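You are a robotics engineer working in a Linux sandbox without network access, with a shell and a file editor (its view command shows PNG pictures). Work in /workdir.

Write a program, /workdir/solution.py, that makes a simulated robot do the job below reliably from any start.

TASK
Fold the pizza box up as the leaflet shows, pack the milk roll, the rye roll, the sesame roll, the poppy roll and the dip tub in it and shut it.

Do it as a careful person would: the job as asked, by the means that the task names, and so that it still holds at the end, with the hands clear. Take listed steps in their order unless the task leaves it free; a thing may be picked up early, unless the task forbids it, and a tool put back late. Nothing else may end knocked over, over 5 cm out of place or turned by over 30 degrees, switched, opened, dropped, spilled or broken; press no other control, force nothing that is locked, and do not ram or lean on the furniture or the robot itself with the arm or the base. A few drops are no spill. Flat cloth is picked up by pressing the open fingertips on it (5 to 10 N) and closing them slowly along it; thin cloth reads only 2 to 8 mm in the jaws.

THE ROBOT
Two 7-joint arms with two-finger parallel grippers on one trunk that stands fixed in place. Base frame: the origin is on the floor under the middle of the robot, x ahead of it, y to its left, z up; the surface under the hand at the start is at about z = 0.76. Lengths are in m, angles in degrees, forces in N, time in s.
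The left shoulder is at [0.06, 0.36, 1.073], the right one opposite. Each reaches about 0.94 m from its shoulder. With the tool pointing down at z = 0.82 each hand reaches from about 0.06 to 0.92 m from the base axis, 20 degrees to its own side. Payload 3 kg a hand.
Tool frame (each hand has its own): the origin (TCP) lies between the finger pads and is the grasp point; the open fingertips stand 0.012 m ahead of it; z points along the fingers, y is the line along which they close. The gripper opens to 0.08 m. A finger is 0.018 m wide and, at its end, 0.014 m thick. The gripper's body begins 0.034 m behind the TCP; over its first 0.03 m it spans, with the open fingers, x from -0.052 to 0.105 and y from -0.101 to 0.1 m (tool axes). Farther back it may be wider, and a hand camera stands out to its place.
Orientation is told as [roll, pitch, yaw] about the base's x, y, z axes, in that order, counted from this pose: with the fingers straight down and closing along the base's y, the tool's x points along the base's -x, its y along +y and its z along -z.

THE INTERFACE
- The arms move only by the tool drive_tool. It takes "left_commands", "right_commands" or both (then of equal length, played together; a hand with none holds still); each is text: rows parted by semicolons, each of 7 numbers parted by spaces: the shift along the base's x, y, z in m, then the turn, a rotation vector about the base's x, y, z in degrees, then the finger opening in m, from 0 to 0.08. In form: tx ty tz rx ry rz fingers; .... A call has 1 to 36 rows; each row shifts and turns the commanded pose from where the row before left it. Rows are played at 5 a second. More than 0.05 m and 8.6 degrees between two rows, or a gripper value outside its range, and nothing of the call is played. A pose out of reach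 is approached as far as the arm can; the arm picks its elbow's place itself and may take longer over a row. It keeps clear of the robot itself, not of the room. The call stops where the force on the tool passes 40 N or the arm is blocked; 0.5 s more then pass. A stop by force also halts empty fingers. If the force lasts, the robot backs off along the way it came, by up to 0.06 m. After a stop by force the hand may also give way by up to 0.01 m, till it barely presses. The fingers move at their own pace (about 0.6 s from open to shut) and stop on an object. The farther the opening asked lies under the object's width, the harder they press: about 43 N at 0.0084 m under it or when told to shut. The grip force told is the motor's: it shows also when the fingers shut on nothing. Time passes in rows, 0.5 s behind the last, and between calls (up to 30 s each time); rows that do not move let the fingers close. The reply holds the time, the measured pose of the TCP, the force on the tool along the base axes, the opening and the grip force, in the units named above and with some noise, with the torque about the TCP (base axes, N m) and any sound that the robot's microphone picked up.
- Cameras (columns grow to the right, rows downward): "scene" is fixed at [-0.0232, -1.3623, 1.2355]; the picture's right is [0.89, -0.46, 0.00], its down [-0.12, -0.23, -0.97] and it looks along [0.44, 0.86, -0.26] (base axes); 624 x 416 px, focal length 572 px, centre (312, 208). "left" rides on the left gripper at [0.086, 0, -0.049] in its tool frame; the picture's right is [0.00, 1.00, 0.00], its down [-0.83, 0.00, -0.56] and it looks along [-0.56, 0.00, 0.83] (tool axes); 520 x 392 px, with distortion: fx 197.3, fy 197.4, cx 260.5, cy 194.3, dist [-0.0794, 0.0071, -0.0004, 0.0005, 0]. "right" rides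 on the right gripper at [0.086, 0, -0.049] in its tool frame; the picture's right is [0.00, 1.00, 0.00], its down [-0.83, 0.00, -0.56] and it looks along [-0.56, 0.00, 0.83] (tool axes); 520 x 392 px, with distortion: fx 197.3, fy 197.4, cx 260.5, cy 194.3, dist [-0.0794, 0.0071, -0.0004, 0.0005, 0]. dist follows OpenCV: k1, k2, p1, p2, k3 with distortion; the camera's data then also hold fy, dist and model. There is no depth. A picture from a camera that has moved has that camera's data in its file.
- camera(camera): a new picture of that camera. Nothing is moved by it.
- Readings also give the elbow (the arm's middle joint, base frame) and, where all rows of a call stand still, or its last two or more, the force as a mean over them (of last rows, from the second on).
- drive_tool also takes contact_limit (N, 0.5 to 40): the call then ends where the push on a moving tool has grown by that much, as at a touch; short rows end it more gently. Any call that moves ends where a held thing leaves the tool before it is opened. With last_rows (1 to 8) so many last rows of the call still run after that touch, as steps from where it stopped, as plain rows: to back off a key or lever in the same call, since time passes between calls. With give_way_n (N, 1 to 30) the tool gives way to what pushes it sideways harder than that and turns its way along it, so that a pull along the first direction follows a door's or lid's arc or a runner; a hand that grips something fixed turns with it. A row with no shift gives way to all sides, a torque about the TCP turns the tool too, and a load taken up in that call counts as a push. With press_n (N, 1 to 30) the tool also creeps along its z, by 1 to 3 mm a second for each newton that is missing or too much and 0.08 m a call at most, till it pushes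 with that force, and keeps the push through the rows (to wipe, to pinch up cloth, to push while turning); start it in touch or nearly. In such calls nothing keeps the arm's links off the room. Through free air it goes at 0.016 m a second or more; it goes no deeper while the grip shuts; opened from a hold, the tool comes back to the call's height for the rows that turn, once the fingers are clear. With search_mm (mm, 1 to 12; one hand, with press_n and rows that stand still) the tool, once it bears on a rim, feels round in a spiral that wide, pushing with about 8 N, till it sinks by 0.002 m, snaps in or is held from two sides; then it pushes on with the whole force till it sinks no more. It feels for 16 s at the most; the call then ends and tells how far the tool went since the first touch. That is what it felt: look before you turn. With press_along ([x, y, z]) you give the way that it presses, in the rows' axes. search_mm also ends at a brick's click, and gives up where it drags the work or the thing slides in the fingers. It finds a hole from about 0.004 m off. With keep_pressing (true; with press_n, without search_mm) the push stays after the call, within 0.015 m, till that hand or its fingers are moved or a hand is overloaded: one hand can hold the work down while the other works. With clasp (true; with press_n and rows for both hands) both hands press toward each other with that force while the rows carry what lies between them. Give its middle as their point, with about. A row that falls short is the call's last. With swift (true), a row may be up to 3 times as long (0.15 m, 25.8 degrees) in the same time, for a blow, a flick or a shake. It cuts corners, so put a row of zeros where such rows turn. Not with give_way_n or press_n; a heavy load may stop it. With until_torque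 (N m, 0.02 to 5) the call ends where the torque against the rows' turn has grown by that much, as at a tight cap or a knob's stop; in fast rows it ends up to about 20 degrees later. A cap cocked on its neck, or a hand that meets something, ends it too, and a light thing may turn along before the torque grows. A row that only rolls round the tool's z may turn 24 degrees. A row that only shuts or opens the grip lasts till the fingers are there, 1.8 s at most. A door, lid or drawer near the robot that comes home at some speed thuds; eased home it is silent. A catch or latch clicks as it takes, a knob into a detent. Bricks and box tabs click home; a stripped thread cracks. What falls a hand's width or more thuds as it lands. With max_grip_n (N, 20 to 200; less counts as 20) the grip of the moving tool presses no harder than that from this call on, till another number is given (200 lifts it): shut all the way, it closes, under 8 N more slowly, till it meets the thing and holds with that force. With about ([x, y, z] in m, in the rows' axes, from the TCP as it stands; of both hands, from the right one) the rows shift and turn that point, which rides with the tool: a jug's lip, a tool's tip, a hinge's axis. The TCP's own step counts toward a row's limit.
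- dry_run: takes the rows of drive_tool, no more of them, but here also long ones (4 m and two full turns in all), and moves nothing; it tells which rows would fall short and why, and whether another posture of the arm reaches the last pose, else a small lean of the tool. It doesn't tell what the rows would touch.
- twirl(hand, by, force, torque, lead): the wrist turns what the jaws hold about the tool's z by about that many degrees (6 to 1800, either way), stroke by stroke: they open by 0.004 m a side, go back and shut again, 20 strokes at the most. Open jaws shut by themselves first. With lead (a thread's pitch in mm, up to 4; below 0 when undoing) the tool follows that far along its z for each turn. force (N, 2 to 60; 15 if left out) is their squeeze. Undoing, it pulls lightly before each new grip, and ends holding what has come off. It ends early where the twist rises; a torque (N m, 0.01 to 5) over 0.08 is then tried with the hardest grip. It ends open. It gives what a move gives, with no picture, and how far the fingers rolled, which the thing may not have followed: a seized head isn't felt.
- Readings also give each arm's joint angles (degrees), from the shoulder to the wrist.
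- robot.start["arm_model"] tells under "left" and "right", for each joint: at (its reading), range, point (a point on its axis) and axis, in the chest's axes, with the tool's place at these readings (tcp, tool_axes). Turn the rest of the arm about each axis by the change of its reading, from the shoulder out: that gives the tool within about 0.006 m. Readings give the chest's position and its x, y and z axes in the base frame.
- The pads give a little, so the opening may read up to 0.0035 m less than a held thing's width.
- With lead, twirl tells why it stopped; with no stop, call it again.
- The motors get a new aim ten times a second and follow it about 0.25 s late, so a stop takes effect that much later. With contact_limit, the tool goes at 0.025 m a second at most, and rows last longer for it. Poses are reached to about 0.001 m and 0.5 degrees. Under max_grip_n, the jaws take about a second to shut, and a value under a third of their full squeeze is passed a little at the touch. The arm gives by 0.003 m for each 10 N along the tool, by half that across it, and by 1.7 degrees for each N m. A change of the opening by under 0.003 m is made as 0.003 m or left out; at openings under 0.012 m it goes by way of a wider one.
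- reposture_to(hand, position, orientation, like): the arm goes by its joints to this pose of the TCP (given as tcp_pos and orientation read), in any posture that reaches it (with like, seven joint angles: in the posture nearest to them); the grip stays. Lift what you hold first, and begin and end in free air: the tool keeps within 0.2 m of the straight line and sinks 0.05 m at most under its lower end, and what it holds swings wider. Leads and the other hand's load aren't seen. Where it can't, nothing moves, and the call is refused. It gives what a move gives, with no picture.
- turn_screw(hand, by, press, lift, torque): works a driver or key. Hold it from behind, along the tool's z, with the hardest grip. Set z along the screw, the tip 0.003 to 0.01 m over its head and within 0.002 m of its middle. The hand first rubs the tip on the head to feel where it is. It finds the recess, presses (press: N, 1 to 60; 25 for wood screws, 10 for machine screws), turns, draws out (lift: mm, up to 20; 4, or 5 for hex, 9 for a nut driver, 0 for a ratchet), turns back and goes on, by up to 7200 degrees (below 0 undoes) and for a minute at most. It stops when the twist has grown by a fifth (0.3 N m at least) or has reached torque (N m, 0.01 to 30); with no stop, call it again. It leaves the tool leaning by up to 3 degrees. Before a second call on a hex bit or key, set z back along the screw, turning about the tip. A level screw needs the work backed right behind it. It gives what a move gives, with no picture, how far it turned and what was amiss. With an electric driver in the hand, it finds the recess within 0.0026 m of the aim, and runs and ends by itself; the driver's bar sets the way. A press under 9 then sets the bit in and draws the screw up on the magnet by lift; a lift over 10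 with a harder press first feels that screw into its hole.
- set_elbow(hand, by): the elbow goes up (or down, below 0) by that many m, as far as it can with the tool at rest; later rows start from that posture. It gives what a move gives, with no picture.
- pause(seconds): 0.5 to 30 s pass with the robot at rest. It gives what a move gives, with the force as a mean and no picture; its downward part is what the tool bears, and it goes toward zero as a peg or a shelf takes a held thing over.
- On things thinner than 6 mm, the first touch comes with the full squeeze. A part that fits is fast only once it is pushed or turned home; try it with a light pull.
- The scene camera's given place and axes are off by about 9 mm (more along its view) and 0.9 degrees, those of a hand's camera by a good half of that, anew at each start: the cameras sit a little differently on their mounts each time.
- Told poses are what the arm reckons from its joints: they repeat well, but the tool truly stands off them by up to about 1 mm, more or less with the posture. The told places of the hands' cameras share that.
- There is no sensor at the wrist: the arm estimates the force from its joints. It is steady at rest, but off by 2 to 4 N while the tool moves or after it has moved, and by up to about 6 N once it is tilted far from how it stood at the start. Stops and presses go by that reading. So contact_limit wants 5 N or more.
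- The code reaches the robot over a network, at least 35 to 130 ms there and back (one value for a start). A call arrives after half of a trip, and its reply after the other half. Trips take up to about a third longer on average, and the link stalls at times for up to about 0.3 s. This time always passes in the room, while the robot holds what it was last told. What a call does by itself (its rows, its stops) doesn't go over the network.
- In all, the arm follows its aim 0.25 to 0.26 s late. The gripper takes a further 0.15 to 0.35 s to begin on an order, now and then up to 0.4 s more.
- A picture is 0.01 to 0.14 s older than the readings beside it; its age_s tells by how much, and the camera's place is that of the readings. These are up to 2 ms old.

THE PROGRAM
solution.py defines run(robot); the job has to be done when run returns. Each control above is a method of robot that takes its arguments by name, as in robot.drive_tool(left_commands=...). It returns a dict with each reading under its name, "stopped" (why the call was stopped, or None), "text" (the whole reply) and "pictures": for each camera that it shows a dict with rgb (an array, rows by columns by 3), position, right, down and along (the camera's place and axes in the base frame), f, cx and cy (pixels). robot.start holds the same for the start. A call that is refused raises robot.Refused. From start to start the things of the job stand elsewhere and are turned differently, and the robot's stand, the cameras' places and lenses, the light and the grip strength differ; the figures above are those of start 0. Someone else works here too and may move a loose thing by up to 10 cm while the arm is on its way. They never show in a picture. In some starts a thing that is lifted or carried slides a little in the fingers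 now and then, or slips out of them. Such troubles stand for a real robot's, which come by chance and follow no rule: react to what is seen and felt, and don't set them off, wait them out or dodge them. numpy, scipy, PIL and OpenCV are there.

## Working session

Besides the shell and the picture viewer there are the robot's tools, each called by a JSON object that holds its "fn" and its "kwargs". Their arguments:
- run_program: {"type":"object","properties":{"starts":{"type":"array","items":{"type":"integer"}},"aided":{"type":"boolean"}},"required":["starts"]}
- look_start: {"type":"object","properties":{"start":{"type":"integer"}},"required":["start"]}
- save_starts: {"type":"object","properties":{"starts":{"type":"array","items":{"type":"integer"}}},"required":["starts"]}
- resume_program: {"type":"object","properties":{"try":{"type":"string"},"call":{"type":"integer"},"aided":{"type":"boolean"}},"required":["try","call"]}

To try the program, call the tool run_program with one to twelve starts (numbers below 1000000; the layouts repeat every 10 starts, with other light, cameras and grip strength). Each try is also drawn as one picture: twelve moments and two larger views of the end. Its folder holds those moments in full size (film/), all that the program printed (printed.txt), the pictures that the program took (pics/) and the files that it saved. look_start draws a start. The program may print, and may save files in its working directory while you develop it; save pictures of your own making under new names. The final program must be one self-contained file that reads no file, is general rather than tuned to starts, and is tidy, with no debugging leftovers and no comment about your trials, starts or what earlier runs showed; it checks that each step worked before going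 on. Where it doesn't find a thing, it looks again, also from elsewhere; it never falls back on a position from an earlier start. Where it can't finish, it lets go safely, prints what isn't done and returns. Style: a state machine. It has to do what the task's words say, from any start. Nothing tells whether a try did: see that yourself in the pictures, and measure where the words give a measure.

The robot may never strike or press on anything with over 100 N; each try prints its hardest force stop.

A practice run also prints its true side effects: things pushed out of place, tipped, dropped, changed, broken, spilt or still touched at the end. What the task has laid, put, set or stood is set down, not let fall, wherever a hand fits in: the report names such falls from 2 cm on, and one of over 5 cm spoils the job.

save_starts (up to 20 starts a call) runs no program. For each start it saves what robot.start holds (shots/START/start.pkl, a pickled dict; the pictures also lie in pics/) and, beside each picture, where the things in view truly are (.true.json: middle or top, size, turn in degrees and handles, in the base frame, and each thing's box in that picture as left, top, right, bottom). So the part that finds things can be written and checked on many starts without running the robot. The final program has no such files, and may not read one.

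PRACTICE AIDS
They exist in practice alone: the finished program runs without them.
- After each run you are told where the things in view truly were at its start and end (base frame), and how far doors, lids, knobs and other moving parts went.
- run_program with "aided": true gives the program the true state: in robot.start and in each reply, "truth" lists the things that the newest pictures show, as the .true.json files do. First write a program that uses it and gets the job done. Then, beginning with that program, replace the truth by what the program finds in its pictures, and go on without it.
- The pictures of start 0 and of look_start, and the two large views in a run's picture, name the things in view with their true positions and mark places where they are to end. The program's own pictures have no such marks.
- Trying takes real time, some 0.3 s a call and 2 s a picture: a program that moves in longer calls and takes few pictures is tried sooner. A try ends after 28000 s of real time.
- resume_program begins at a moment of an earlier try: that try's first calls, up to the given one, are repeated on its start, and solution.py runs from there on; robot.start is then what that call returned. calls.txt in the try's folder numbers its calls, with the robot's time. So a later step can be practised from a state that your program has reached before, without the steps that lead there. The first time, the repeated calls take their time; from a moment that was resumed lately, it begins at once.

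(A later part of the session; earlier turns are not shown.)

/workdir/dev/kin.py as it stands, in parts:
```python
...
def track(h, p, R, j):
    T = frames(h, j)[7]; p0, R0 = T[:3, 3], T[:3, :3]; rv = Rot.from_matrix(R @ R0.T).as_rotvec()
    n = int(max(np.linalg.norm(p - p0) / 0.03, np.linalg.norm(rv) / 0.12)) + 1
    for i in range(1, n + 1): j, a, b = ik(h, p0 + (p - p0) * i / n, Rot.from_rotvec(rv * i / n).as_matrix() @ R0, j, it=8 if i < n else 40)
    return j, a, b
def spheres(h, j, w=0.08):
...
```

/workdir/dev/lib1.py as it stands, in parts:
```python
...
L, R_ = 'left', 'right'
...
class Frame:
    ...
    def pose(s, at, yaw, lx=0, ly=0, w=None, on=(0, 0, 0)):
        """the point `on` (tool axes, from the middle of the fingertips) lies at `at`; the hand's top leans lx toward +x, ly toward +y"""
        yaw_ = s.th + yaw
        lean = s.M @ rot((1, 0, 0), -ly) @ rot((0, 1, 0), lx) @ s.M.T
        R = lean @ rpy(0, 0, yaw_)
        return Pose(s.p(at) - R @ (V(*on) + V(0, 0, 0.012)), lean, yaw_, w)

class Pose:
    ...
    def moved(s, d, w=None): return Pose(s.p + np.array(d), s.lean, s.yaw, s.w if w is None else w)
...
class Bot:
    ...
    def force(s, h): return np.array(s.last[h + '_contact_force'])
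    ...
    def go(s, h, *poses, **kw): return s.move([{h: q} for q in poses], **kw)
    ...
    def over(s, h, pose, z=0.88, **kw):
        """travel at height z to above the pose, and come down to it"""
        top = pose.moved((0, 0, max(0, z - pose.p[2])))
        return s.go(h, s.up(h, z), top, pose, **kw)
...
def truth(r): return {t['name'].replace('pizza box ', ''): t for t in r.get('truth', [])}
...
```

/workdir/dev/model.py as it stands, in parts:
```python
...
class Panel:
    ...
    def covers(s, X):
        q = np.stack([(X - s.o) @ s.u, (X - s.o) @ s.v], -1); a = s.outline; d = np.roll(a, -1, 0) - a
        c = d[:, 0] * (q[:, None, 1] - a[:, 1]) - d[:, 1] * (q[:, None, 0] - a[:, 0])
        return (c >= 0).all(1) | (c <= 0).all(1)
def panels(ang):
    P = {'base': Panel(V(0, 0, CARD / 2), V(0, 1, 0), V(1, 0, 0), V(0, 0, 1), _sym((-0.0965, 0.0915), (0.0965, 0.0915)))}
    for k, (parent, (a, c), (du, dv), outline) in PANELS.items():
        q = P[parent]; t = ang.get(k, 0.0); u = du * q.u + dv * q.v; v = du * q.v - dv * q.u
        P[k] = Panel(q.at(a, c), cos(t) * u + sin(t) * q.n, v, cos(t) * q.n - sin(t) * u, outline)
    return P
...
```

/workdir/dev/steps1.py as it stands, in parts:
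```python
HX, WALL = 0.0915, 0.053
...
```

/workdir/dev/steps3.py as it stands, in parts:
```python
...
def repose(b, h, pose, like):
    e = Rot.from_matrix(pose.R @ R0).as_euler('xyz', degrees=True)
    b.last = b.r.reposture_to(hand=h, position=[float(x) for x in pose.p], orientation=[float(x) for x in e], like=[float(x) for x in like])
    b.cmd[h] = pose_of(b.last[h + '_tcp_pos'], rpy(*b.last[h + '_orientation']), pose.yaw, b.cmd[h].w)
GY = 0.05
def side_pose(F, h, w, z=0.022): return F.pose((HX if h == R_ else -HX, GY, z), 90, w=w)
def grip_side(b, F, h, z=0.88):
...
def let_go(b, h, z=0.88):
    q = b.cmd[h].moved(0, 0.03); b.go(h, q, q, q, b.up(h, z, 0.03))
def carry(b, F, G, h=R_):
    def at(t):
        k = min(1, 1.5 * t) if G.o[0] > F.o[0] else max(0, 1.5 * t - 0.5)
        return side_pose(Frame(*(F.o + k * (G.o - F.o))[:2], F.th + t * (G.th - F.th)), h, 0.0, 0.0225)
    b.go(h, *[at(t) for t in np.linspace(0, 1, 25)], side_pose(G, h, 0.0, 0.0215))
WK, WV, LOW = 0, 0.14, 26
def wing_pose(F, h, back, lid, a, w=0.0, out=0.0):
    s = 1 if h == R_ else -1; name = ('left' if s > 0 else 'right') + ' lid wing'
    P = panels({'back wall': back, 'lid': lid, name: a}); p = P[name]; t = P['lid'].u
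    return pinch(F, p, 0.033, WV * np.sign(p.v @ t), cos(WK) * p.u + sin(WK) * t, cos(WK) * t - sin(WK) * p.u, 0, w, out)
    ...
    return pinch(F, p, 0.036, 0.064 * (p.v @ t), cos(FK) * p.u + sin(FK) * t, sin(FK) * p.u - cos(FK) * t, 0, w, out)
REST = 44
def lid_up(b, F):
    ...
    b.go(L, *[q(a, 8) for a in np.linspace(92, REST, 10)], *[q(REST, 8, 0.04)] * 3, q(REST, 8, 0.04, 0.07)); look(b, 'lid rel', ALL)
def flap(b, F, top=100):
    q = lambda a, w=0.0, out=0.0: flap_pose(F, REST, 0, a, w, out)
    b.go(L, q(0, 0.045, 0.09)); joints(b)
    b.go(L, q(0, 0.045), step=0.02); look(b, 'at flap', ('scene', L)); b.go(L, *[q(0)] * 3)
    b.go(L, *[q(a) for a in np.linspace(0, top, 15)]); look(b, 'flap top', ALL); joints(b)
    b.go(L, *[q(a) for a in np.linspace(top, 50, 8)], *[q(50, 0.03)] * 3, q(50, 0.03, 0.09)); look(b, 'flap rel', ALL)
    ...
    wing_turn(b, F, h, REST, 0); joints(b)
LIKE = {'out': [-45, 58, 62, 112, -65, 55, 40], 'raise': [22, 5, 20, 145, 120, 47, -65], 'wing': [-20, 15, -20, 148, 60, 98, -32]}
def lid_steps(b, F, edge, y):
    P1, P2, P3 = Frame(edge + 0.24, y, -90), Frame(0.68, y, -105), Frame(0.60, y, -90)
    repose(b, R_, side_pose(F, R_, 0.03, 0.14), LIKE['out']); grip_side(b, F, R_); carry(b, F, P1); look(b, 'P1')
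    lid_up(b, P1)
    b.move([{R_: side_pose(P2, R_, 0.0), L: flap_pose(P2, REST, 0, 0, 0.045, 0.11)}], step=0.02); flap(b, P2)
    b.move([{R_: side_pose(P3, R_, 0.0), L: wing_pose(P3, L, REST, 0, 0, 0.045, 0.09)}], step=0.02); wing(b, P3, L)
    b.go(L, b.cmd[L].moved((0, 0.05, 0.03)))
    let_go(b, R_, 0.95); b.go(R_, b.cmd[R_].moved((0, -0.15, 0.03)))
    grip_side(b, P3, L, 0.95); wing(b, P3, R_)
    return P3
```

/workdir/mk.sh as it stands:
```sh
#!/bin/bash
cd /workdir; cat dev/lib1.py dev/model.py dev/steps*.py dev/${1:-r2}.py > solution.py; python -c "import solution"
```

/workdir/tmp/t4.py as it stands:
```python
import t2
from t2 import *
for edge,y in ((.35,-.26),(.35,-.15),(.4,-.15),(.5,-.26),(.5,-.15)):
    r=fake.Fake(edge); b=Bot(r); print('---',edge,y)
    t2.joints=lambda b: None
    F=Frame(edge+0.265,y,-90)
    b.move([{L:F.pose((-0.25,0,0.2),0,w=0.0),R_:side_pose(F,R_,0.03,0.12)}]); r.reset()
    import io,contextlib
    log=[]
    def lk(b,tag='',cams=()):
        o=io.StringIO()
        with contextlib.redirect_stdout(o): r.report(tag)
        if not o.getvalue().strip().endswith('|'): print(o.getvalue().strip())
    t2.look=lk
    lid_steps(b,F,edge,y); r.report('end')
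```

{"fn": "resume_program", "kwargs": {"try": "034_start7", "call": 177, "aided": true}}

```text
start 7: the program ran to its end; ended at 358 s after 71 calls; force stops 0; side effects: roll box right side is still touched; picture: runs/038_start7/film.png
truly, at the start (base frame, m): pizza box middle [0.586, -0.151, 0.761], turned -171.0 degrees; milk roll middle [0.487, 0.222, 0.782], turned -90.0 degrees; pizza box inside top [0.586, -0.153, 0.763], turned -171.0 degrees; rye roll middle [0.487, 0.138, 0.781], turned -65.0 degrees; sesame roll middle [0.573, 0.222, 0.781], turned -40.0 degrees; poppy roll middle [0.573, 0.138, 0.781], turned -15.0 degrees; dip tub middle [0.667, 0.129, 0.773], turned -85.0 degrees; pizza box right side middle [0.47, -0.171, 0.761], turned to 0.0 degrees (shut 90.0, open 0.0); pizza box right back ear middle [0.49, -0.291, 0.761], turned to 0.0 degrees (shut 90.0, open 0.0); pizza box back wall middle [0.606, -0.273, 0.761], turned to -0.0 degrees (shut 90.0, open 0.0); bread board middle [0.53, 0.18, 0.764], turned -90.0 degrees; pizza box right front ear middle [0.45, -0.05, 0.761], turned to -0.0 degrees (shut 90.0, open 0.0); pizza box front wall middle [0.566, -0.03, 0.761], turned to -0.0 degrees (shut 90.0, open 0.0); pizza box left side middle [0.703, -0.132, 0.761], turned to 0.0 degrees (shut 90.0, open 0.0); pizza box wall top middle [0.561, 0.0, 0.761], turned to -0.0 degrees (shut 90.0, open 0.0); pizza box left back ear middle [0.723, -0.253, 0.761], turned to 0.0 degrees (shut 90.0, open 0.0)
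truly, at the end (base frame, m): pizza box middle [0.599, -0.151, 0.762], turned 90.0 degrees; milk roll middle [0.487, 0.222, 0.782], turned -90.0 degrees; pizza box inside top [0.598, -0.151, 0.763], turned 90.0 degrees; rye roll middle [0.487, 0.138, 0.781], turned -65.0 degrees; sesame roll middle [0.573, 0.222, 0.781], turned -40.0 degrees; poppy roll middle [0.573, 0.138, 0.781], turned -15.0 degrees; dip tub middle [0.667, 0.129, 0.773], turned -85.0 degrees; pizza box right side middle [0.599, -0.059, 0.788], turned to 89.9 degrees (shut 90.0, open 0.0); pizza box right front ear middle [0.693, -0.089, 0.788], turned to 89.6 degrees (shut 90.0, open 0.0); pizza box inner wall middle [0.689, -0.151, 0.789], turned to 91.8 degrees (shut 90.0, open 0.0); pizza box front wall middle [0.696, -0.151, 0.788], turned to 89.5 degrees (shut 90.0, open 0.0); pizza box wall top middle [0.693, -0.151, 0.815], turned to 87.4 degrees (shut 90.0, open 0.0); pizza box left lid wing middle [0.365, -0.259, 0.815], turned to -1.4 degrees (shut 90.0, open 0.0); pizza box right back ear middle [0.505, -0.089, 0.788], turned to 88.3 degrees (shut 90.0, open 0.0); pizza box left side middle [0.599, -0.242, 0.788], turned to 89.9 degrees (shut 90.0, open 0.0); pizza box lid middle [0.368, -0.151, 0.814], turned to 3.0 degrees (shut 90.0, open 0.0)
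truly, parts that move: pizza box right side turns from 90 (shut) to 0 (open) degrees: 0 at the start, 0 to 89.9 on the way, 89.9 at the end; pizza box right back ear turns from 90 (shut) to 0 (open) degrees: 0 at the start, 0 to 88.8 on the way, 88.3 at the end; pizza box back wall turns from 90 (shut) to 0 (open) degrees: -0 at the start, -0 to 20.6 on the way, 19.4 at the end; pizza box right front ear turns from 90 (shut) to 0 (open) degrees: -0 at the start, -0 to 89.6 on the way, 89.6 at the end; pizza box front wall turns from 90 (shut) to 0 (open) degrees: -0 at the start, -0 to 89.5 on the way, 89.5 at the end; pizza box left side turns from 90 (shut) to 0 (open) degrees: 0 at the start, 0 to 91.5 on the way, 89.9 at the end; pizza box wall top turns from 90 (shut) to 0 (open) degrees: -0 at the start, -0 to 87.5 on the way, 87.4 at the end; pizza box left back ear turns from 90 (shut) to 0 (open) degrees: 0 at the start, 0 to 89 on the way, 86.4 at the end
 -58.9, 53.7, 43.4]
at wing t278 (0.6386, -0.1499, -89.8) tilt 0 ls=90 lfe=90 iw=92 fw=90 wt=88 lid=-2 lbe=86 rs=89 FL [1 2 1] FR [-1  1 -1]
pinched 0.0026 t279 (0.6383, -0.1493, -89.8) tilt 0 rlw=23 ls=90 lfe=90 iw=92 wt=88 lbe=86 rs=89 FL [2 0 2] FR [-2  1 -1]
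lid up t284 (0.6510, -0.1532, -96.3) tilt 2 rlw=15 ls=92 lfe=90 iw=92 wt=88 lid=18 lbe=89 rbe=89 fw=90 FL [-18  10   7] FR [ -2 -13   0]
  J [10.5, 35.3, 9.7, 108.4, 86.0, 85.9, 37.5] [-37.0, 58.5, 53.5, 101.2, -58.8, 53.2, 44.6]
lid rel t289 (0.6386, -0.1504, -89.8) tilt 1 ls=91 iw=92 fw=90 wt=88 rlw=7 lbe=87 rs=89 bw=21 rbe=89 lfe=90 FL [1 0 1] FR [0 0 1]
  J [10.4, -6.9, 11.1, 155.9, 103.5, 63.7, -17.2] [-35.0, 58.8, 52.1, 98.3, -57.1, 53.7, 55.9]
at flap t293 (0.6787, -0.1506, -104.9) tilt 1 ls=91 lfe=90 iw=92 fw=90 wt=88 rlw=7 lbe=87 lid=3 rs=89 FL [-1  3  0] FR [-1  1 -2]
flap top t301 (0.6787, -0.1503, -104.9) tilt 1 ls=91 lfe=90 iw=92 fw=90 wt=88 rlw=7 lid=3 lbe=87 rs=89 FL [0 1 1] FR [-2  0 -2]
  J [14.1, 26.7, 10.6, 116.1, 68.7, 82.3, 94.6] [-35.0, 58.7, 52.0, 98.3, -57.0, 53.6, 55.9]
flap rel t307 (0.6786, -0.1504, -104.9) tilt 1 ls=91 lfe=90 iw=92 fw=90 wt=87 lbe=87 rlw=7 rs=89 bw=21 rbe=89 FL [0 1 1] FR [-1  0 -1]
  J [11.1, 18.7, 12.8, 152.4, 112.7, 82.7, -39.0] [-40.7, 54.9, 55.1, 110.5, -60.9, 50.1, 47.7]
at wing t312 (0.5992, -0.1502, -90.0) tilt 0 ls=90 lfe=90 rlw=7 iw=92 fw=90 wt=87 lid=3 lbe=86 FL [1 3 0] FR [-1  0 -1]
wing top t321 (0.5992, -0.1498, -90.1) tilt 0 ls=90 lfe=90 rlw=7 lid=3 iw=92 fw=90 wt=87 lbe=86 rbe=88 FL [0 0 2] FR [ 0  0 -1]
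wing rel t326 (0.5991, -0.1497, -90.0) tilt 0 ls=90 lfe=90 iw=92 fw=90 wt=87 rlw=7 lbe=86 rs=89 lid=3 rbe=88 FL [-1  0  0] FR [0 0 0]
  J [20.4, 15.2, 12.1, 123.7, 50.6, 69.8, 14.5] [-40.7, 54.9, 55.1, 110.5, -60.7, 50.1, 47.6]
grip 0.0026
  J [35.9, 51.7, -0.5, 81.6, 0.4, 46.3, 35.1] [-16.1, 19.7, -13.4, 149.8, 62.6, 99.0, -38.5]
at wing t343 (0.5992, -0.1508, -90.0) tilt 0 rs=90 iw=92 fw=90 wt=87 lid=3 rbe=88 lfe=90 lbe=86 ls=90 bw=20 rlw=7 FL [-1 -1  1] FR [-2  3 -2]
wing top t352 (0.5993, -0.1509, -90.0) tilt 0 rs=90 iw=92 lid=3 fw=90 wt=87 rbe=88 lbe=86 bw=19 FL [0 0 2] FR [ 1 -1  0]
wing rel t358 (0.5998, -0.1508, -90.0) tilt 0 rs=90 iw=92 fw=90 wt=87 rbe=88 ls=90 lid=3 lbe=86 bw=19 rlw=7 FL [-1  0  1] FR [-4  2 -2]
  J [35.9, 51.7, -0.6, 81.6, 0.4, 46.3, 35.1] [0.3, 4.9, -3.7, 135.7, 30.0, 85.6, -5.6]
end t358 (0.5992, -0.1508, -90.0) tilt 0 rs=90 iw=92 fw=90 wt=87 rbe=88 ls=90 lid=3 lbe=86 bw=19 rfe=90 FL [-1  0  1] FR [-4  2 -2]
```

View /workdir/runs/038_start7/film.png

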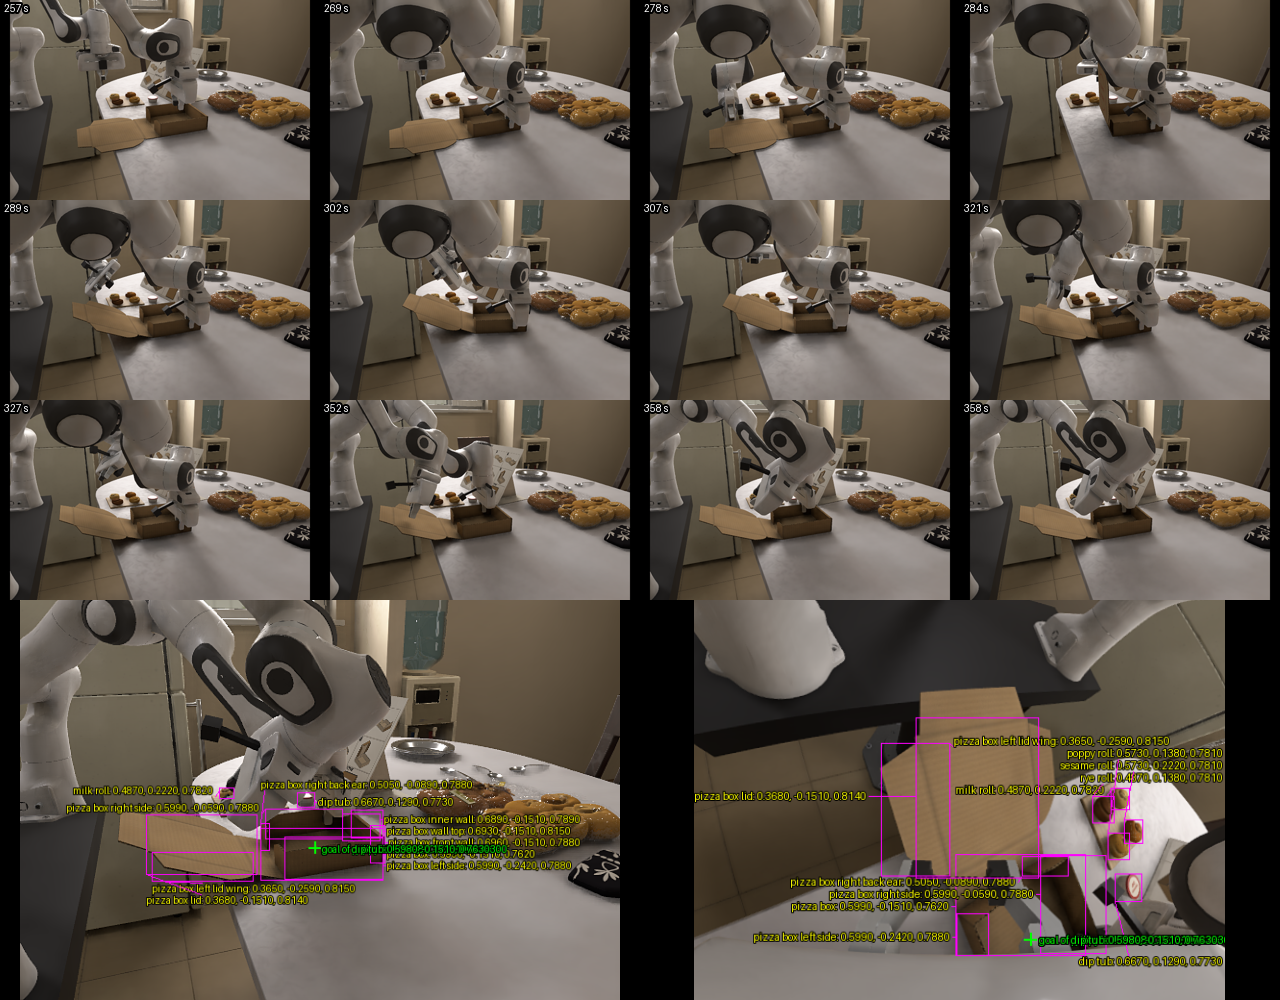

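```bash
cd /workdir; ls runs/038*/pics | grep png | tr '\n' ' '; head -8 runs/038*/printed.txt | cut -c1-200
```

```text
218_right.png 219_scene.png 220_left.png 221_right.png 226_scene.png 231_scene.png 232_left.png 234_scene.png 235_left.png 237_scene.png 238_left.png 239_right.png 241_scene.png 242_left.png 243_right.png 247_scene.png 248_left.png 251_scene.png 252_left.png 253_right.png 255_scene.png 256_left.png 257_right.png 261_scene.png 262_left.png 265_scene.png 266_left.png 268_scene.png 269_left.png 278_scene.png 279_right.png 282_scene.png 283_right.png 285_scene.png 286_right.png 287_scene.png 288_left.png 289_right.png start t257 (0.6653, -0.1556, -90.2) tilt 0 ls=90 lbe=86 lfe=90 wt=88 iw=92 bw=2 fw=90 rbe=89 FL [-1 -1  1] FR [-1  2 -1]
  J [63.4, -2.4, -27.6, 147.0, -1.8, 35.1, -53.9] [16.1, 21.9, -5.0, 119.6, 3.2, 38.5, 9.1]
grip 0.0026
P1 t269 (0.6386, -0.1496, -89.8) tilt 0 ls=90 lfe=90 iw=92 fw=90 wt=88 lbe=86 rs=89 bw=2 FL [-1 -1  1] FR [0 0 1]
  J [27.2, -8.0, 12.3, 155.6, 110.8, 49.7, -55.8] [-36.5, 58.8, 53.9, 101.1, -58.9, 53.7, 43.4]
at wing t278 (0.6386, -0.1499, -89.8) tilt 0 ls=90 lfe=90 iw=92 fw=90 wt=88 lid=-2 lbe=86 rs=89 FL [1 2 1] FR [-1  1 -1]
pinched 0.0026 t279 (0.6383, -0.1493, -89.8) tilt 0 rlw=23 ls=90 lfe=90 iw=92 wt=88 lbe=86 rs=89 FL [2 0 2] FR [-2  1 -1]
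lid up t284 (0.6510, -0.1532, -96.3) tilt 2 rlw=15 ls=92 lfe=90 iw=92 wt=88 lid=18 lbe=89 rbe=89 fw=90 FL [-18  10   7] FR [ -2 -13   0]
```

```bash
cd /workdir; cat > cat.py <<'E'
import sys,glob,cv2,numpy as np
# cat.py RUN name[:x0,y0,x1,y1] ... -> tmp/v.png
d=sorted(glob.glob('/workdir/runs/%s*'%sys.argv[1]))[-1]; ims=[]
for a in sys.argv[2:]:
    n,*c=a.split(':'); f=(glob.glob(d+'/pics/'+n+'*.png')+glob.glob(d+'/'+n+'*.png'))[0]; im=cv2.imread(f)
    if c: x0,y0,x1,y1=map(int,c[0].split(',')); im=im[y0:y1,x0:x1]
    ims.append(cv2.resize(im,None,fx=392/im.shape[0],fy=392/im.shape[0],interpolation=cv2.INTER_CUBIC)[:392])
rows=[np.hstack(ims[i:i+3]) for i in range(0,len(ims),3)]; W=max(r.shape[1] for r in rows)
cv2.imwrite('/workdir/tmp/v.png',np.vstack([np.pad(r,((0,0),(0,W-r.shape[1]),(0,0))) for r in rows]))
E
python cat.py 038 237_scene:170,120,400,300 238_left 239_right
```

```text
(no output)
```

View /workdir/tmp/v.png

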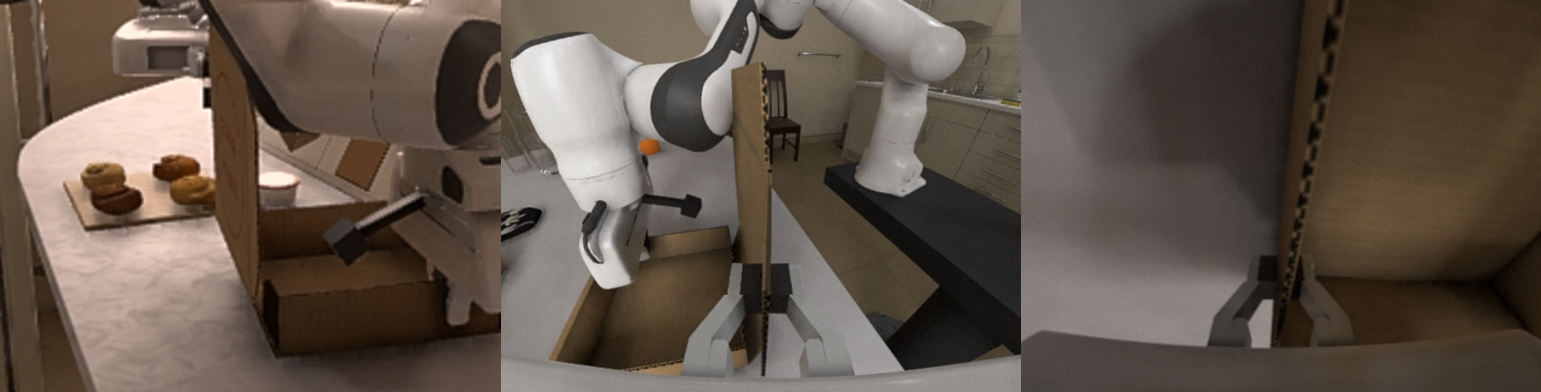

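```bash
cd /workdir; python - <<'E'
s=open('dev/steps3.py').read()
s=s.replace('''def side_pose(F, h, w, z=0.022): return F.pose((HX if h == R_ else -HX, GY, z), 90, w=w)''','''LEAN = 25
def side_pose(F, h, w, dz=0.0): return F.pose((HX, GY, 0.031 + dz), 90, ly=LEAN, w=w) if h == R_ else F.pose((-HX, GY, 0.022 + dz), 90, w=w)''')
s=s.replace('h, 0.0, 0.0225)','h, 0.0, 0.0005)').replace('h, 0.0, 0.0215)','h, 0.0, -0.0005)').replace('GY = 0.05','GY = 0.045').replace('REST = 44','REST = 38')
open('dev/steps3.py','w').write(s)
E
cat >> tmp/t2.py <<'E'
def cloud(F, ang, names=None):
    out=[]
    for k,p in panels(ang).items():
        if names and not any(n in k for n in names): continue
        o=p.outline; lo,hi=o.min(0),o.max(0)
        g=np.array([(u,v) for u in np.linspace(lo[0],hi[0],8) for v in np.linspace(lo[1],hi[1],8)]); X=p.o+g[:,:1]*p.u+g[:,1:]*p.v
        X=np.vstack([X[p.covers(X)],p.o+o[:,:1]*p.u+o[:,1:]*p.v]); out.append(F.o+X@F.M.T)
    return np.vstack(out)
def armgap(h,j,X,skip=('finger',),w=0.0):
    C,r,n=kin.spheres(h,j,w); d=np.linalg.norm(C[:,None]-X[None],axis=2).min(1)-r; d[[k in skip for k in n]]=9
    return round(d.min()*1000),n[d.argmin()]
E
cat > tmp/t3.py <<'E'
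import t2
from t2 import *
for lean in (25,32):
 t2.LEAN=lean
 for like in ([0,30,0,110,0,50,0],[-20,40,30,112,-30,55,20],[-35,48,48,112,-50,55,35],[-45, 58, 62, 112, -65, 55, 40]):
  o=[]
  for e,y in ((.35,-.26),(.35,-.15),(.5,-.26),(.5,-.15)):
    F=Frame(e+.24,y,-90); q=side_pose(F,R_,0); j,a,b=kin.ik(R_,q.p,q.R,like,bias=0)
    g=min(armgap(R_,j,cloud(F,{'back wall':a},['lid'])) for a in (70,80,92))
    G=Frame(.6,y,-90); q=side_pose(G,R_,0); j2,a,b=kin.track(R_,q.p,q.R,j); q=wing_pose(G,L,26,0,110); jl,a,b=kin.ik(L,q.p,q.R,[45,35,12,95,2,80,52],bias=0)
    o.append((g[0],round(kin.gap(kin.spheres(L,jl,0),kin.spheres(R_,j2,0))[0]*1000),int(j[3])))
  print(lean,like,o)
E
python tmp/t3.py
```

```text
25 [0, 30, 0, 110, 0, 50, 0] [(56, 22, 96), (51, 29, 94), (-15, -58, 18), (-23, -13, 18)]
25 [-20, 40, 30, 112, -30, 55, 20] [(46, 29, 96), (47, 46, 93), (-13, -56, 20), (-23, -21, 20)]
25 [-35, 48, 48, 112, -50, 55, 35] [(38, 37, 95), (52, 61, 92), (-13, -58, 20), (-24, -25, 20)]
25 [-45, 58, 62, 112, -65, 55, 40] [(38, 45, 93), (56, 72, 91), (-13, -53, 20), (-25, -26, 20)]
32 [0, 30, 0, 110, 0, 50, 0] [(68, 27, 88), (64, 34, 85), (-15, -58, 18), (-24, -12, 18)]
32 [-20, 40, 30, 112, -30, 55, 20] [(60, 34, 87), (63, 57, 84), (-14, -57, 20), (-24, -18, 20)]
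32 [-35, 48, 48, 112, -50, 55, 35] [(54, 44, 86), (65, 71, 83), (-14, -56, 20), (-24, -22, 20)]
32 [-45, 58, 62, 112, -65, 55, 40] [(53, 52, 85), (68, 80, 82), (-14, -56, 20), (-25, -24, 20)]
```

```bash
cd /workdir; sed -i "s/'out': \[-45, 58, 62, 112, -65, 55, 40\]/'out': [-35, 55, 45, 95, -45, 85, 35]/; s/Frame(edge + 0.24, y, -90), Frame(0.68, y, -105)/Frame(min(edge + 0.24, 0.65), y, -90), Frame(0.67, y, -105)/; s/side_pose(F, R_, 0.03, 0.14)/side_pose(F, R_, 0.03, 0.1)/" dev/steps3.py; sed -i 's/F=Frame(edge+0.265,y,-90)/F=Frame(min(edge+0.265,0.66),y,-90)/' tmp/t4.py;  python tmp/t4.py | grep -v '^grip'; ./mk.sh
```

```text
--- 0.35 -0.26
lid up       L [10, 39, 25, 107, 91, 71, 37] R [-41, 57, 51, 95, -40, 77, 25] | tablel=24(link7)
end          L [40, 68, 4, 50, -4, 61, 43] R [-4, 3, -14, 138, 21, 84, -17] | 
--- 0.35 -0.15
at wing      L [24, 31, 19, 145, 132, 54, -93] R [-31, 60, 52, 92, -39, 77, 33] | ml=13(j4)
lid up       L [5, 31, 17, 118, 87, 82, 34] R [-31, 60, 52, 92, -39, 77, 33] | tablel=24(link7)
at flap      L [11, 5, 24, 151, 121, 59, -35] R [-27, 65, 50, 78, -34, 80, 40] | ml=11(j4)
end          L [31, 51, 6, 83, -6, 46, 39] R [1, 0, -4, 143, 31, 78, -9] | 
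--- 0.4 -0.15
lid up       L [6, 36, 15, 108, 85, 83, 38] R [-24, 66, 50, 76, -39, 84, 29] | tablel=24(link7)
at flap      L [12, 5, 23, 151, 121, 59, -35] R [-27, 65, 50, 78, -35, 80, 40] | ml=11(j4)
end          L [31, 51, 5, 83, -6, 46, 39] R [1, 0, -4, 143, 31, 78, -9] | 
--- 0.5 -0.26
end          L [40, 68, 3, 50, -3, 61, 43] R [-4, 3, -14, 138, 21, 84, -17] | 
--- 0.5 -0.15
at flap      L [12, 5, 23, 151, 121, 59, -35] R [-27, 65, 50, 78, -35, 80, 40] | ml=11(j4)
end          L [31, 51, 5, 83, -6, 46, 39] R [1, 0, -4, 143, 31, 78, -9] | 
```

{"fn": "resume_program", "kwargs": {"try": "034_start7", "call": 177, "aided": true}}

```text
start 7: the program ran to its end; ended at 358 s after 71 calls; force stops 0; side effects: roll box right side is still touched; picture: runs/039_start7/film.png
truly, at the start (base frame, m): pizza box middle [0.586, -0.151, 0.761], turned -171.0 degrees; milk roll middle [0.487, 0.222, 0.782], turned -90.0 degrees; pizza box inside top [0.586, -0.153, 0.763], turned -171.0 degrees; rye roll middle [0.487, 0.138, 0.781], turned -65.0 degrees; sesame roll middle [0.573, 0.222, 0.781], turned -40.0 degrees; poppy roll middle [0.573, 0.138, 0.781], turned -15.0 degrees; dip tub middle [0.667, 0.129, 0.773], turned -85.0 degrees; pizza box right side middle [0.47, -0.171, 0.761], turned to 0.0 degrees (shut 90.0, open 0.0); pizza box right back ear middle [0.49, -0.291, 0.761], turned to 0.0 degrees (shut 90.0, open 0.0); pizza box back wall middle [0.606, -0.273, 0.761], turned to -0.0 degrees (shut 90.0, open 0.0); bread board middle [0.53, 0.18, 0.764], turned -90.0 degrees; pizza box right front ear middle [0.45, -0.05, 0.761], turned to -0.0 degrees (shut 90.0, open 0.0); pizza box front wall middle [0.566, -0.03, 0.761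], turned to -0.0 degrees (shut 90.0, open 0.0); pizza box left side middle [0.703, -0.132, 0.761], turned to 0.0 degrees (shut 90.0, open 0.0); pizza box wall top middle [0.561, 0.0, 0.761], turned to -0.0 degrees (shut 90.0, open 0.0); pizza box left back ear middle [0.723, -0.253, 0.761], turned to 0.0 degrees (shut 90.0, open 0.0)
truly, at the end (base frame, m): pizza box middle [0.599, -0.151, 0.762], turned 90.0 degrees; milk roll middle [0.487, 0.222, 0.782], turned -90.0 degrees; pizza box inside top [0.597, -0.151, 0.763], turned 90.0 degrees; rye roll middle [0.487, 0.138, 0.781], turned -65.0 degrees; sesame roll middle [0.573, 0.222, 0.781], turned -40.0 degrees; poppy roll middle [0.573, 0.138, 0.781], turned -15.0 degrees; dip tub middle [0.667, 0.129, 0.773], turned -85.0 degrees; pizza box right side middle [0.599, -0.059, 0.788], turned to 89.4 degrees (shut 90.0, open 0.0); pizza box right front ear middle [0.692, -0.088, 0.788], turned to 89.6 degrees (shut 90.0, open 0.0); pizza box inner wall middle [0.689, -0.15, 0.789], turned to 91.7 degrees (shut 90.0, open 0.0); pizza box front wall middle [0.696, -0.15, 0.788], turned to 89.5 degrees (shut 90.0, open 0.0); pizza box wall top middle [0.692, -0.15, 0.815], turned to 87.5 degrees (shut 90.0, open 0.0); pizza box left lid wing middle [0.368, -0.259, 0.823], turned to 1.1 degrees (shut 90.0, open 0.0); pizza box right back ear middle [0.505, -0.088, 0.788], turned to 88.7 degrees (shut 90.0, open 0.0); pizza box lid middle [0.371, -0.151, 0.822], turned to -1.4 degrees (shut 90.0, open 0.0); pizza box left side middle [0.599, -0.242, 0.788], turned to 91.2 degrees (shut 90.0, open 0.0)
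truly, parts that move: pizza box right side turns from 90 (shut) to 0 (open) degrees: 0 at the start, 0 to 89.4 on the way, 89.4 at the end; pizza box right back ear turns from 90 (shut) to 0 (open) degrees: 0 at the start, 0 to 89.4 on the way, 88.7 at the end; pizza box back wall turns from 90 (shut) to 0 (open) degrees: -0 at the start, -0 to 27.4 on the way, 25.5 at the end; pizza box right front ear turns from 90 (shut) to 0 (open) degrees: -0 at the start, -0 to 89.6 on the way, 89.6 at the end; pizza box front wall turns from 90 (shut) to 0 (open) degrees: -0 at the start, -0 to 89.5 on the way, 89.5 at the end; pizza box left side turns from 90 (shut) to 0 (open) degrees: 0 at the start, 0 to 91.3 on the way, 91.2 at the end; pizza box wall top turns from 90 (shut) to 0 (open) degrees: -0 at the start, -0 to 87.5 on the way, 87.5 at the end; pizza box left back ear turns from 90 (shut) to 0 (open) degrees: 0 at the start, 0 to 89.4 on the way, 87 at the end
-1 -1  2] FR [-1 -1  1]
  J [29.7, -7.9, 9.9, 155.6, 110.9, 49.2, -56.0] [-13.3, 57.1, 32.1, 76.9, -22.1, 78.5, 21.8]
at wing t277 (0.6396, -0.1497, -90.2) tilt 0 ls=90 lfe=90 iw=92 wt=88 fw=90 lid=-2 lbe=86 FL [1 1 1] FR [-1  1  3]
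pinched 0.0026 t279 (0.6400, -0.1493, -90.4) tilt 1 rlw=22 ls=91 lfe=90 iw=92 wt=88 fw=90 lbe=86 FL [0 1 1] FR [-1  1  2]
lid up t284 (0.6424, -0.1486, -91.6) tilt 0 rlw=16 ls=90 lfe=90 iw=92 wt=88 fw=90 lid=7 lbe=89 rbe=89 FL [-2  1  3] FR [0 0 3]
  J [10.1, 35.6, 10.2, 108.5, 87.5, 85.2, 38.7] [-13.2, 57.1, 32.0, 76.9, -22.0, 78.4, 22.2]
lid rel t289 (0.6396, -0.1496, -90.2) tilt 0 ls=90 lfe=90 iw=92 wt=88 rlw=7 fw=90 lbe=87 rs=89 bw=27 FL [0 0 0] FR [-2  0  1]
  J [12.5, -6.1, 9.1, 161.2, 108.8, 66.3, -30.0] [-15.5, 56.1, 31.2, 78.8, -16.3, 74.9, 31.7]
at flap t294 (0.6690, -0.1500, -105.1) tilt 0 ls=90 lfe=90 iw=92 wt=88 rlw=7 lbe=86 rs=89 bw=27 FL [0 2 0] FR [-1  1 -1]
flap top t302 (0.6690, -0.1500, -105.1) tilt 0 ls=90 lfe=90 iw=92 wt=88 fw=90 rlw=7 lbe=86 rs=89 FL [-1  1  2] FR [-2  1  0]
  J [14.6, 23.5, 11.4, 122.9, 70.6, 77.5, 85.8] [-15.5, 56.1, 31.2, 78.8, -16.3, 74.8, 31.7]
flap rel t308 (0.6690, -0.1500, -105.1) tilt 0 ls=90 lfe=90 iw=92 wt=88 lbe=86 rlw=7 rs=89 bw=26 rbe=89 fw=90 FL [0 1 1] FR [-1  1 -1]
  J [11.3, 21.1, 12.7, 153.0, 113.0, 83.7, -48.1] [-17.3, 50.9, 34.0, 90.1, -22.0, 72.7, 23.7]
at wing t312 (0.5977, -0.1564, -87.2) tilt 1 ls=91 lfe=90 rlw=7 iw=92 wt=88 fw=90 lbe=87 FL [-5 10  3] FR [ 5 -6 -1]
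wing top t321 (0.5992, -0.1502, -90.0) tilt 1 ls=91 lfe=90 rlw=8 iw=92 wt=88 fw=90 lbe=87 FL [0 1 2] FR [-1 -1  0]
wing rel t328 (0.5991, -0.1503, -90.0) tilt 1 ls=91 lfe=90 iw=92 wt=88 fw=90 rlw=8 lbe=87 rs=89 FL [-1  1 -1] FR [-1 -1  0]
  J [21.9, 11.5, 13.2, 129.7, 52.8, 62.0, 10.8] [-17.3, 50.9, 34.0, 90.2, -21.9, 72.7, 23.7]
grip 0.0026
  J [35.4, 51.1, 0.1, 82.9, 0.5, 45.9, 35.1] [-19.3, 22.1, -10.9, 150.1, 61.0, 97.5, -46.9]
at wing t343 (0.5988, -0.1506, -89.9) tilt 0 rs=89 iw=92 fw=90 wt=88 rbe=89 lfe=90 lbe=87 ls=91 bw=26 rlw=8 FL [-1  1  2] FR [-2  3 -2]
wing top t352 (0.5988, -0.1504, -89.9) tilt 0 rs=89 iw=92 fw=90 wt=88 rbe=89 lbe=87 bw=26 FL [0 0 0] FR [ 0 -1  0]
wing rel t358 (0.5988, -0.1506, -89.9) tilt 0 rs=89 iw=92 fw=90 wt=88 rbe=89 ls=91 bw=26 lbe=87 rlw=8 FL [0 0 0] FR [-3  2 -1]
  J [35.4, 51.1, 0.1, 82.8, 0.5, 45.9, 35.1] [-2.2, -0.1, -0.8, 142.8, 30.6, 78.6, -9.3]
end t358 (0.5988, -0.1506, -89.9) tilt 0 rs=89 iw=92 fw=90 wt=88 rbe=89 ls=91 bw=26 rfe=90 FL [0 0 0] FR [-3  2 -1]
```

```bash
cd /workdir; python - <<'E'
s=open('dev/steps3.py').read()
s=s.replace('REST = 38','REST = 26')
a,c=s.split('def flap(b, F')
s=a+'def flap(b, F'+c.replace('0.045','0.07')
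open('dev/steps3.py','w').write(s)
E
python tmp/t4.py | grep -v '^grip\|lid up\|^end'; ./mk.sh; grep -n "" runs/039*/calls.txt | sed -n 178,205p | cut -d: -f2 | tr '\n' ';'
```

```text
--- 0.35 -0.26
wing top     L [40, 68, 4, 51, -4, 61, 44] R [5, -5, 7, 157, -16, 58, 20] | mr=15(j4)
wing rel     L [40, 68, 4, 51, -4, 61, 44] R [-5, -5, -14, 152, 23, 69, -26] | mr=15(j4)
--- 0.35 -0.15
at wing      L [24, 31, 19, 145, 132, 54, -93] R [-31, 60, 52, 92, -39, 77, 33] | ml=13(j4)
at flap      L [12, 14, 22, 155, 128, 68, -60] R [-27, 65, 50, 78, -34, 80, 40] | ml=8(j4)
wing top     L [30, 51, 7, 83, -8, 46, 40] R [12, 1, 16, 150, -7, 62, 29] | mr=14(j4)
wing rel     L [30, 51, 7, 83, -8, 46, 40] R [1, -9, -2, 156, 35, 64, -19] | mr=14(j4)
--- 0.4 -0.15
at flap      L [12, 14, 21, 155, 128, 68, -59] R [-27, 65, 50, 78, -35, 80, 40] | ml=8(j4)
wing top     L [30, 51, 7, 83, -8, 46, 40] R [12, 1, 16, 150, -7, 62, 29] | mr=14(j4)
wing rel     L [30, 51, 7, 83, -8, 46, 40] R [1, -9, -2, 156, 35, 64, -19] | mr=14(j4)
--- 0.5 -0.26
wing top     L [40, 68, 4, 51, -4, 61, 44] R [5, -5, 7, 157, -16, 58, 20] | mr=15(j4)
wing rel     L [40, 68, 4, 51, -4, 61, 44] R [-5, -5, -14, 152, 23, 69, -26] | mr=15(j4)
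--- 0.5 -0.15
at flap      L [12, 14, 21, 155, 128, 68, -59] R [-27, 65, 50, 78, -35, 80, 40] | ml=8(j4)
wing top     L [30, 51, 7, 83, -8, 46, 40] R [12, 1, 16, 150, -7, 62, 29] | mr=14(j4)
wing rel     L [30, 51, 7, 83, -8, 46, 40] R [1, -9, -2, 156, 35, 64, -19] | mr=14(j4)
178 257.1 s camera;179 257.2 s camera;180 257.3 s camera;181 259.5 s reposture_to;182 260.9 s drive_tool;183 262.5 s drive_tool;184 268.3 s drive_tool;185 268.4 s camera;186 270.1 s drive_tool;187 273.7 s reposture_to;188 275.3 s drive_tool;189 276.7 s drive_tool;190 276.8 s camera;191 276.9 s camera;192 278.8 s drive_tool;193 278.9 s camera;194 278.9 s camera;195 283.6 s drive_tool;196 283.6 s camera;197 283.8 s camera;198 283.9 s camera;199 288.6 s drive_tool;200 288.7 s camera;201 288.8 s camera;202 288.9 s camera;203 290.5 s drive_tool;204 292.1 s drive_tool;205 293.6 s drive_tool;
```

{"fn": "resume_program", "kwargs": {"try": "034_start7", "call": 177, "aided": true}}

```text
start 7: the program ran to its end; ended at 359 s after 71 calls; force stops 0; side effects: roll box right side is still touched; picture: runs/040_start7/film.png
truly, at the start (base frame, m): pizza box middle [0.586, -0.151, 0.761], turned -171.0 degrees; milk roll middle [0.487, 0.222, 0.782], turned -90.0 degrees; pizza box inside top [0.586, -0.153, 0.763], turned -171.0 degrees; rye roll middle [0.487, 0.138, 0.781], turned -65.0 degrees; sesame roll middle [0.573, 0.222, 0.781], turned -40.0 degrees; poppy roll middle [0.573, 0.138, 0.781], turned -15.0 degrees; dip tub middle [0.667, 0.129, 0.773], turned -85.0 degrees; pizza box right side middle [0.47, -0.171, 0.761], turned to 0.0 degrees (shut 90.0, open 0.0); pizza box right back ear middle [0.49, -0.291, 0.761], turned to 0.0 degrees (shut 90.0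, open 0.0); pizza box back wall middle [0.606, -0.273, 0.761], turned to -0.0 degrees (shut 90.0, open 0.0); bread board middle [0.53, 0.18, 0.764], turned -90.0 degrees; pizza box right front ear middle [0.45, -0.05, 0.761], turned to -0.0 degrees (shut 90.0, open 0.0); pizza box front wall middle [0.566, -0.03, 0.761], turned to -0.0 degrees (shut 90.0, open 0.0); pizza box left side middle [0.703, -0.132, 0.761], turned to 0.0 degrees (shut 90.0, open 0.0); pizza box wall top middle [0.561, 0.0, 0.761], turned to -0.0 degrees (shut 90.0, open 0.0); pizza box left back ear middle [0.723, -0.253, 0.761], turned to 0.0 degrees (shut 90.0, open 0.0)
truly, at the end (base frame, m): pizza box middle [0.599, -0.149, 0.762], turned 90.0 degrees; milk roll middle [0.487, 0.222, 0.782], turned -90.0 degrees; pizza box inside top [0.597, -0.149, 0.763], turned 90.0 degrees; rye roll middle [0.487, 0.138, 0.781], turned -65.0 degrees; sesame roll middle [0.573, 0.222, 0.781], turned -40.0 degrees; poppy roll middle [0.573, 0.138, 0.781], turned -15.0 degrees; dip tub middle [0.667, 0.129, 0.773], turned -85.0 degrees; pizza box right side middle [0.599, -0.058, 0.788], turned to 90.1 degrees (shut 90.0, open 0.0); pizza box right front ear middle [0.692, -0.087, 0.788], turned to 89.6 degrees (shut 90.0, open 0.0); pizza box left lid wing middle [0.375, -0.249, 0.839], turned to 55.5 degrees (shut 90.0, open 0.0); pizza box inner wall middle [0.689, -0.149, 0.789], turned to 91.8 degrees (shut 90.0, open 0.0); pizza box front wall middle [0.696, -0.149, 0.788], turned to 89.5 degrees (shut 90.0, open 0.0); pizza box wall top middle [0.692, -0.149, 0.815], turned to 87.4 degrees (shut 90.0, open 0.0); pizza box right back ear middle [0.505, -0.087, 0.788], turned to 88.8 degrees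 (shut 90.0, open 0.0); pizza box lid flap middle [0.281, -0.15, 0.88], turned to 49.9 degrees (shut 90.0, open 0.0); pizza box lid middle [0.371, -0.15, 0.822], turned to -1.2 degrees (shut 90.0, open 0.0)
truly, parts that move: pizza box right side turns from 90 (shut) to 0 (open) degrees: 0 at the start, 0 to 90.2 on the way, 90.1 at the end; pizza box right back ear turns from 90 (shut) to 0 (open) degrees: 0 at the start, 0 to 89.4 on the way, 88.8 at the end; pizza box back wall turns from 90 (shut) to 0 (open) degrees: -0 at the start, -0 to 27.4 on the way, 25.4 at the end; pizza box right front ear turns from 90 (shut) to 0 (open) degrees: -0 at the start, -0 to 89.6 on the way, 89.6 at the end; pizza box front wall turns from 90 (shut) to 0 (open) degrees: -0 at the start, -0 to 89.5 on the way, 89.5 at the end; pizza box left side turns from 90 (shut) to 0 (open) degrees: 0 at the start, 0 to 91.2 on the way, 90.3 at the end; pizza box wall top turns from 90 (shut) to 0 (open) degrees: -0 at the start, -0 to 87.5 on the way, 87.4 at the end; pizza box left back ear turns from 90 (shut) to 0 (open) degrees: 0 at the start, 0 to 89.4 on the way, 86.5 at the end
6, 49.8, -55.8] [-13.3, 57.2, 32.2, 76.9, -22.1, 78.6, 21.8]
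at wing t277 (0.6396, -0.1497, -90.2) tilt 0 ls=90 lfe=90 iw=92 wt=88 fw=90 lid=-2 lbe=86 FL [0 2 0] FR [-2  0  1]
pinched 0.0026 t279 (0.6396, -0.1493, -90.3) tilt 1 rlw=22 ls=91 lfe=90 iw=92 wt=88 fw=90 lbe=86 FL [2 0 1] FR [-2  1  0]
lid up t284 (0.6422, -0.1487, -92.0) tilt 0 rlw=16 ls=91 lfe=90 iw=92 wt=88 fw=90 lid=6 lbe=89 rbe=89 FL [-2  2  0] FR [0 0 0]
  J [10.9, 35.6, 9.3, 108.3, 87.3, 85.8, 38.5] [-13.3, 57.1, 32.1, 77.0, -21.9, 78.3, 22.2]
lid rel t289 (0.6396, -0.1496, -90.2) tilt 0 ls=90 lfe=90 rlw=7 iw=92 wt=88 fw=90 lbe=87 rs=89 bw=27 FL [1 1 0] FR [-1  0  0]
  J [12.3, 3.9, 7.6, 164.9, 115.4, 73.8, -56.0] [-15.4, 56.2, 31.3, 78.7, -16.5, 74.9, 31.6]
at flap t294 (0.6692, -0.1498, -105.0) tilt 0 ls=90 lfe=90 iw=92 wt=88 fw=90 rlw=7 lbe=87 rs=89 bw=27 FL [0 2 0] FR [-1  0 -2]
flap top t302 (0.6697, -0.1503, -104.9) tilt 0 ls=90 lfe=90 lf=99 rlw=7 iw=92 wt=87 lbe=86 rs=89 FL [-3  3  3] FR [ 0  0 -2]
  J [15.6, 21.9, 12.3, 130.4, 74.7, 70.1, 69.1] [-15.5, 56.1, 31.2, 78.8, -16.5, 74.8, 31.5]
flap rel t308 (0.6690, -0.1498, -105.1) tilt 0 ls=90 lfe=90 iw=92 wt=87 lbe=86 rlw=7 lf=50 rs=89 bw=27 fw=90 FL [1 0 0] FR [-1  1 -2]
  J [12.8, 27.4, 11.8, 152.7, 113.5, 84.8, -65.8] [-17.4, 50.9, 34.1, 90.3, -21.9, 72.5, 23.8]
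at wing t313 (0.5992, -0.1498, -90.1) tilt 0 rlw=7 ls=90 lfe=90 iw=92 wt=87 fw=90 lf=50 lbe=86 FL [1 2 0] FR [-2  0 -1]
wing top t322 (0.5996, -0.1497, -90.2) tilt 0 rlw=109 ls=90 lfe=90 lf=50 iw=92 wt=87 fw=90 lbe=86 FL [-2  1  4] FR [ 0  1 -1]
wing rel t328 (0.5992, -0.1498, -90.1) tilt 0 ls=90 lfe=90 rlw=56 iw=92 wt=87 fw=90 lbe=86 lf=50 FL [ 0 -1  0] FR [-1  0  0]
  J [26.2, 6.5, 15.7, 140.0, 59.1, 45.9, 2.2] [-17.3, 50.9, 34.0, 90.2, -21.9, 72.6, 23.7]
grip 0.0026
  J [34.8, 50.8, 0.9, 83.2, -1.1, 45.6, 36.1] [-29.3, 27.7, -2.4, 150.2, 58.5, 92.1, -62.7]
at wing t343 (0.5988, -0.1498, -90.0) tilt 0 rs=90 iw=92 fw=90 wt=87 lf=50 rbe=89 lfe=90 ls=90 bw=26 lbe=86 FL [-1  1  2] FR [-3  3 -2]
wing top t353 (0.5993, -0.1496, -89.8) tilt 0 llw=109 rs=90 lf=50 iw=92 fw=90 wt=87 rbe=89 rlw=56 lbe=86 FL [-1  0  0] FR [-2 -2  1]
wing rel t358 (0.5990, -0.1492, -90.0) tilt 0 rs=90 llw=56 iw=92 fw=90 wt=87 rbe=89 lf=50 ls=90 bw=25 lbe=86 rlw=56 FL [0 0 0] FR [-1  3 -2]
  J [34.9, 50.8, 0.9, 83.2, -1.2, 45.7, 36.2] [-10.2, -8.6, 9.0, 156.1, 36.5, 64.5, -19.8]
end t358 (0.5991, -0.1493, -90.0) tilt 0 rs=90 llw=56 iw=92 fw=90 wt=87 rbe=89 lf=50 ls=90 rfe=90 FL [0 0 0] FR [-1  3 -2]
```

```bash
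cd /workdir
tail -3 runs/040*/calls.txt
cat > dev/r2.py <<'E'

def run(robot):
    b = Bot(robot); F = Frame(0.599, -0.1495, -90); W = Frame(0, 0, 0)
    b.go(R_, b.cmd[R_].moved((0, -0.1, 0.03))); repose(b, R_, W.pose((0.45, -0.5, 0.25), 0, w=0.03), [10, 0, 0, 135, 0, 45, 10])
    let_go(b, L, 0.92); b.go(L, W.pose((0.5, 0.17, 0.14), 0, w=0.08))
    r = robot.camera(camera=L); T = truth(r); pickle.dump(r, open('items.pkl', 'wb'))
    for name, turn in (('rye roll', 90), ('poppy roll', 0), ('sesame roll', 90)):
        t = T[name]; yaw = (t['yaw'] + turn + 135) % 180 - 135; print(name, t['centre'], t['size'], t['yaw'], yaw)
        q = lambda w, z=0.018: W.pose((*t['centre'][:2], z), yaw, w=w)
        b.over(L, q(0.068))
        for w in np.arange(0.062, 0.04, -0.0031):
            b.go(L, q(w), q(w)); f = b.last['left_finger_force']; print('  ask %.4f is %.4f f %.1f' % (w, b.last['left_gripper_width'], f), np.round(b.force(L), 1))
            if f > (12 if name[0] == 's' else 3): break
        robot.camera(camera=L)
        b.go(L, q(w, 0.05), step=0.01); print('  up', b.last['left_gripper_width'], b.last['left_finger_force'], truth(robot.camera(camera=L))[name]['centre'], np.round(b.force(L), 1))
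        b.go(L, q(w), step=0.01); b.go(L, q(0.068), q(0.068), q(0.068), q(0.068, 0.1))
E
./mk.sh
```

```text
246 358.5 s camera
247 358.6 s camera
248 358.7 s camera
```

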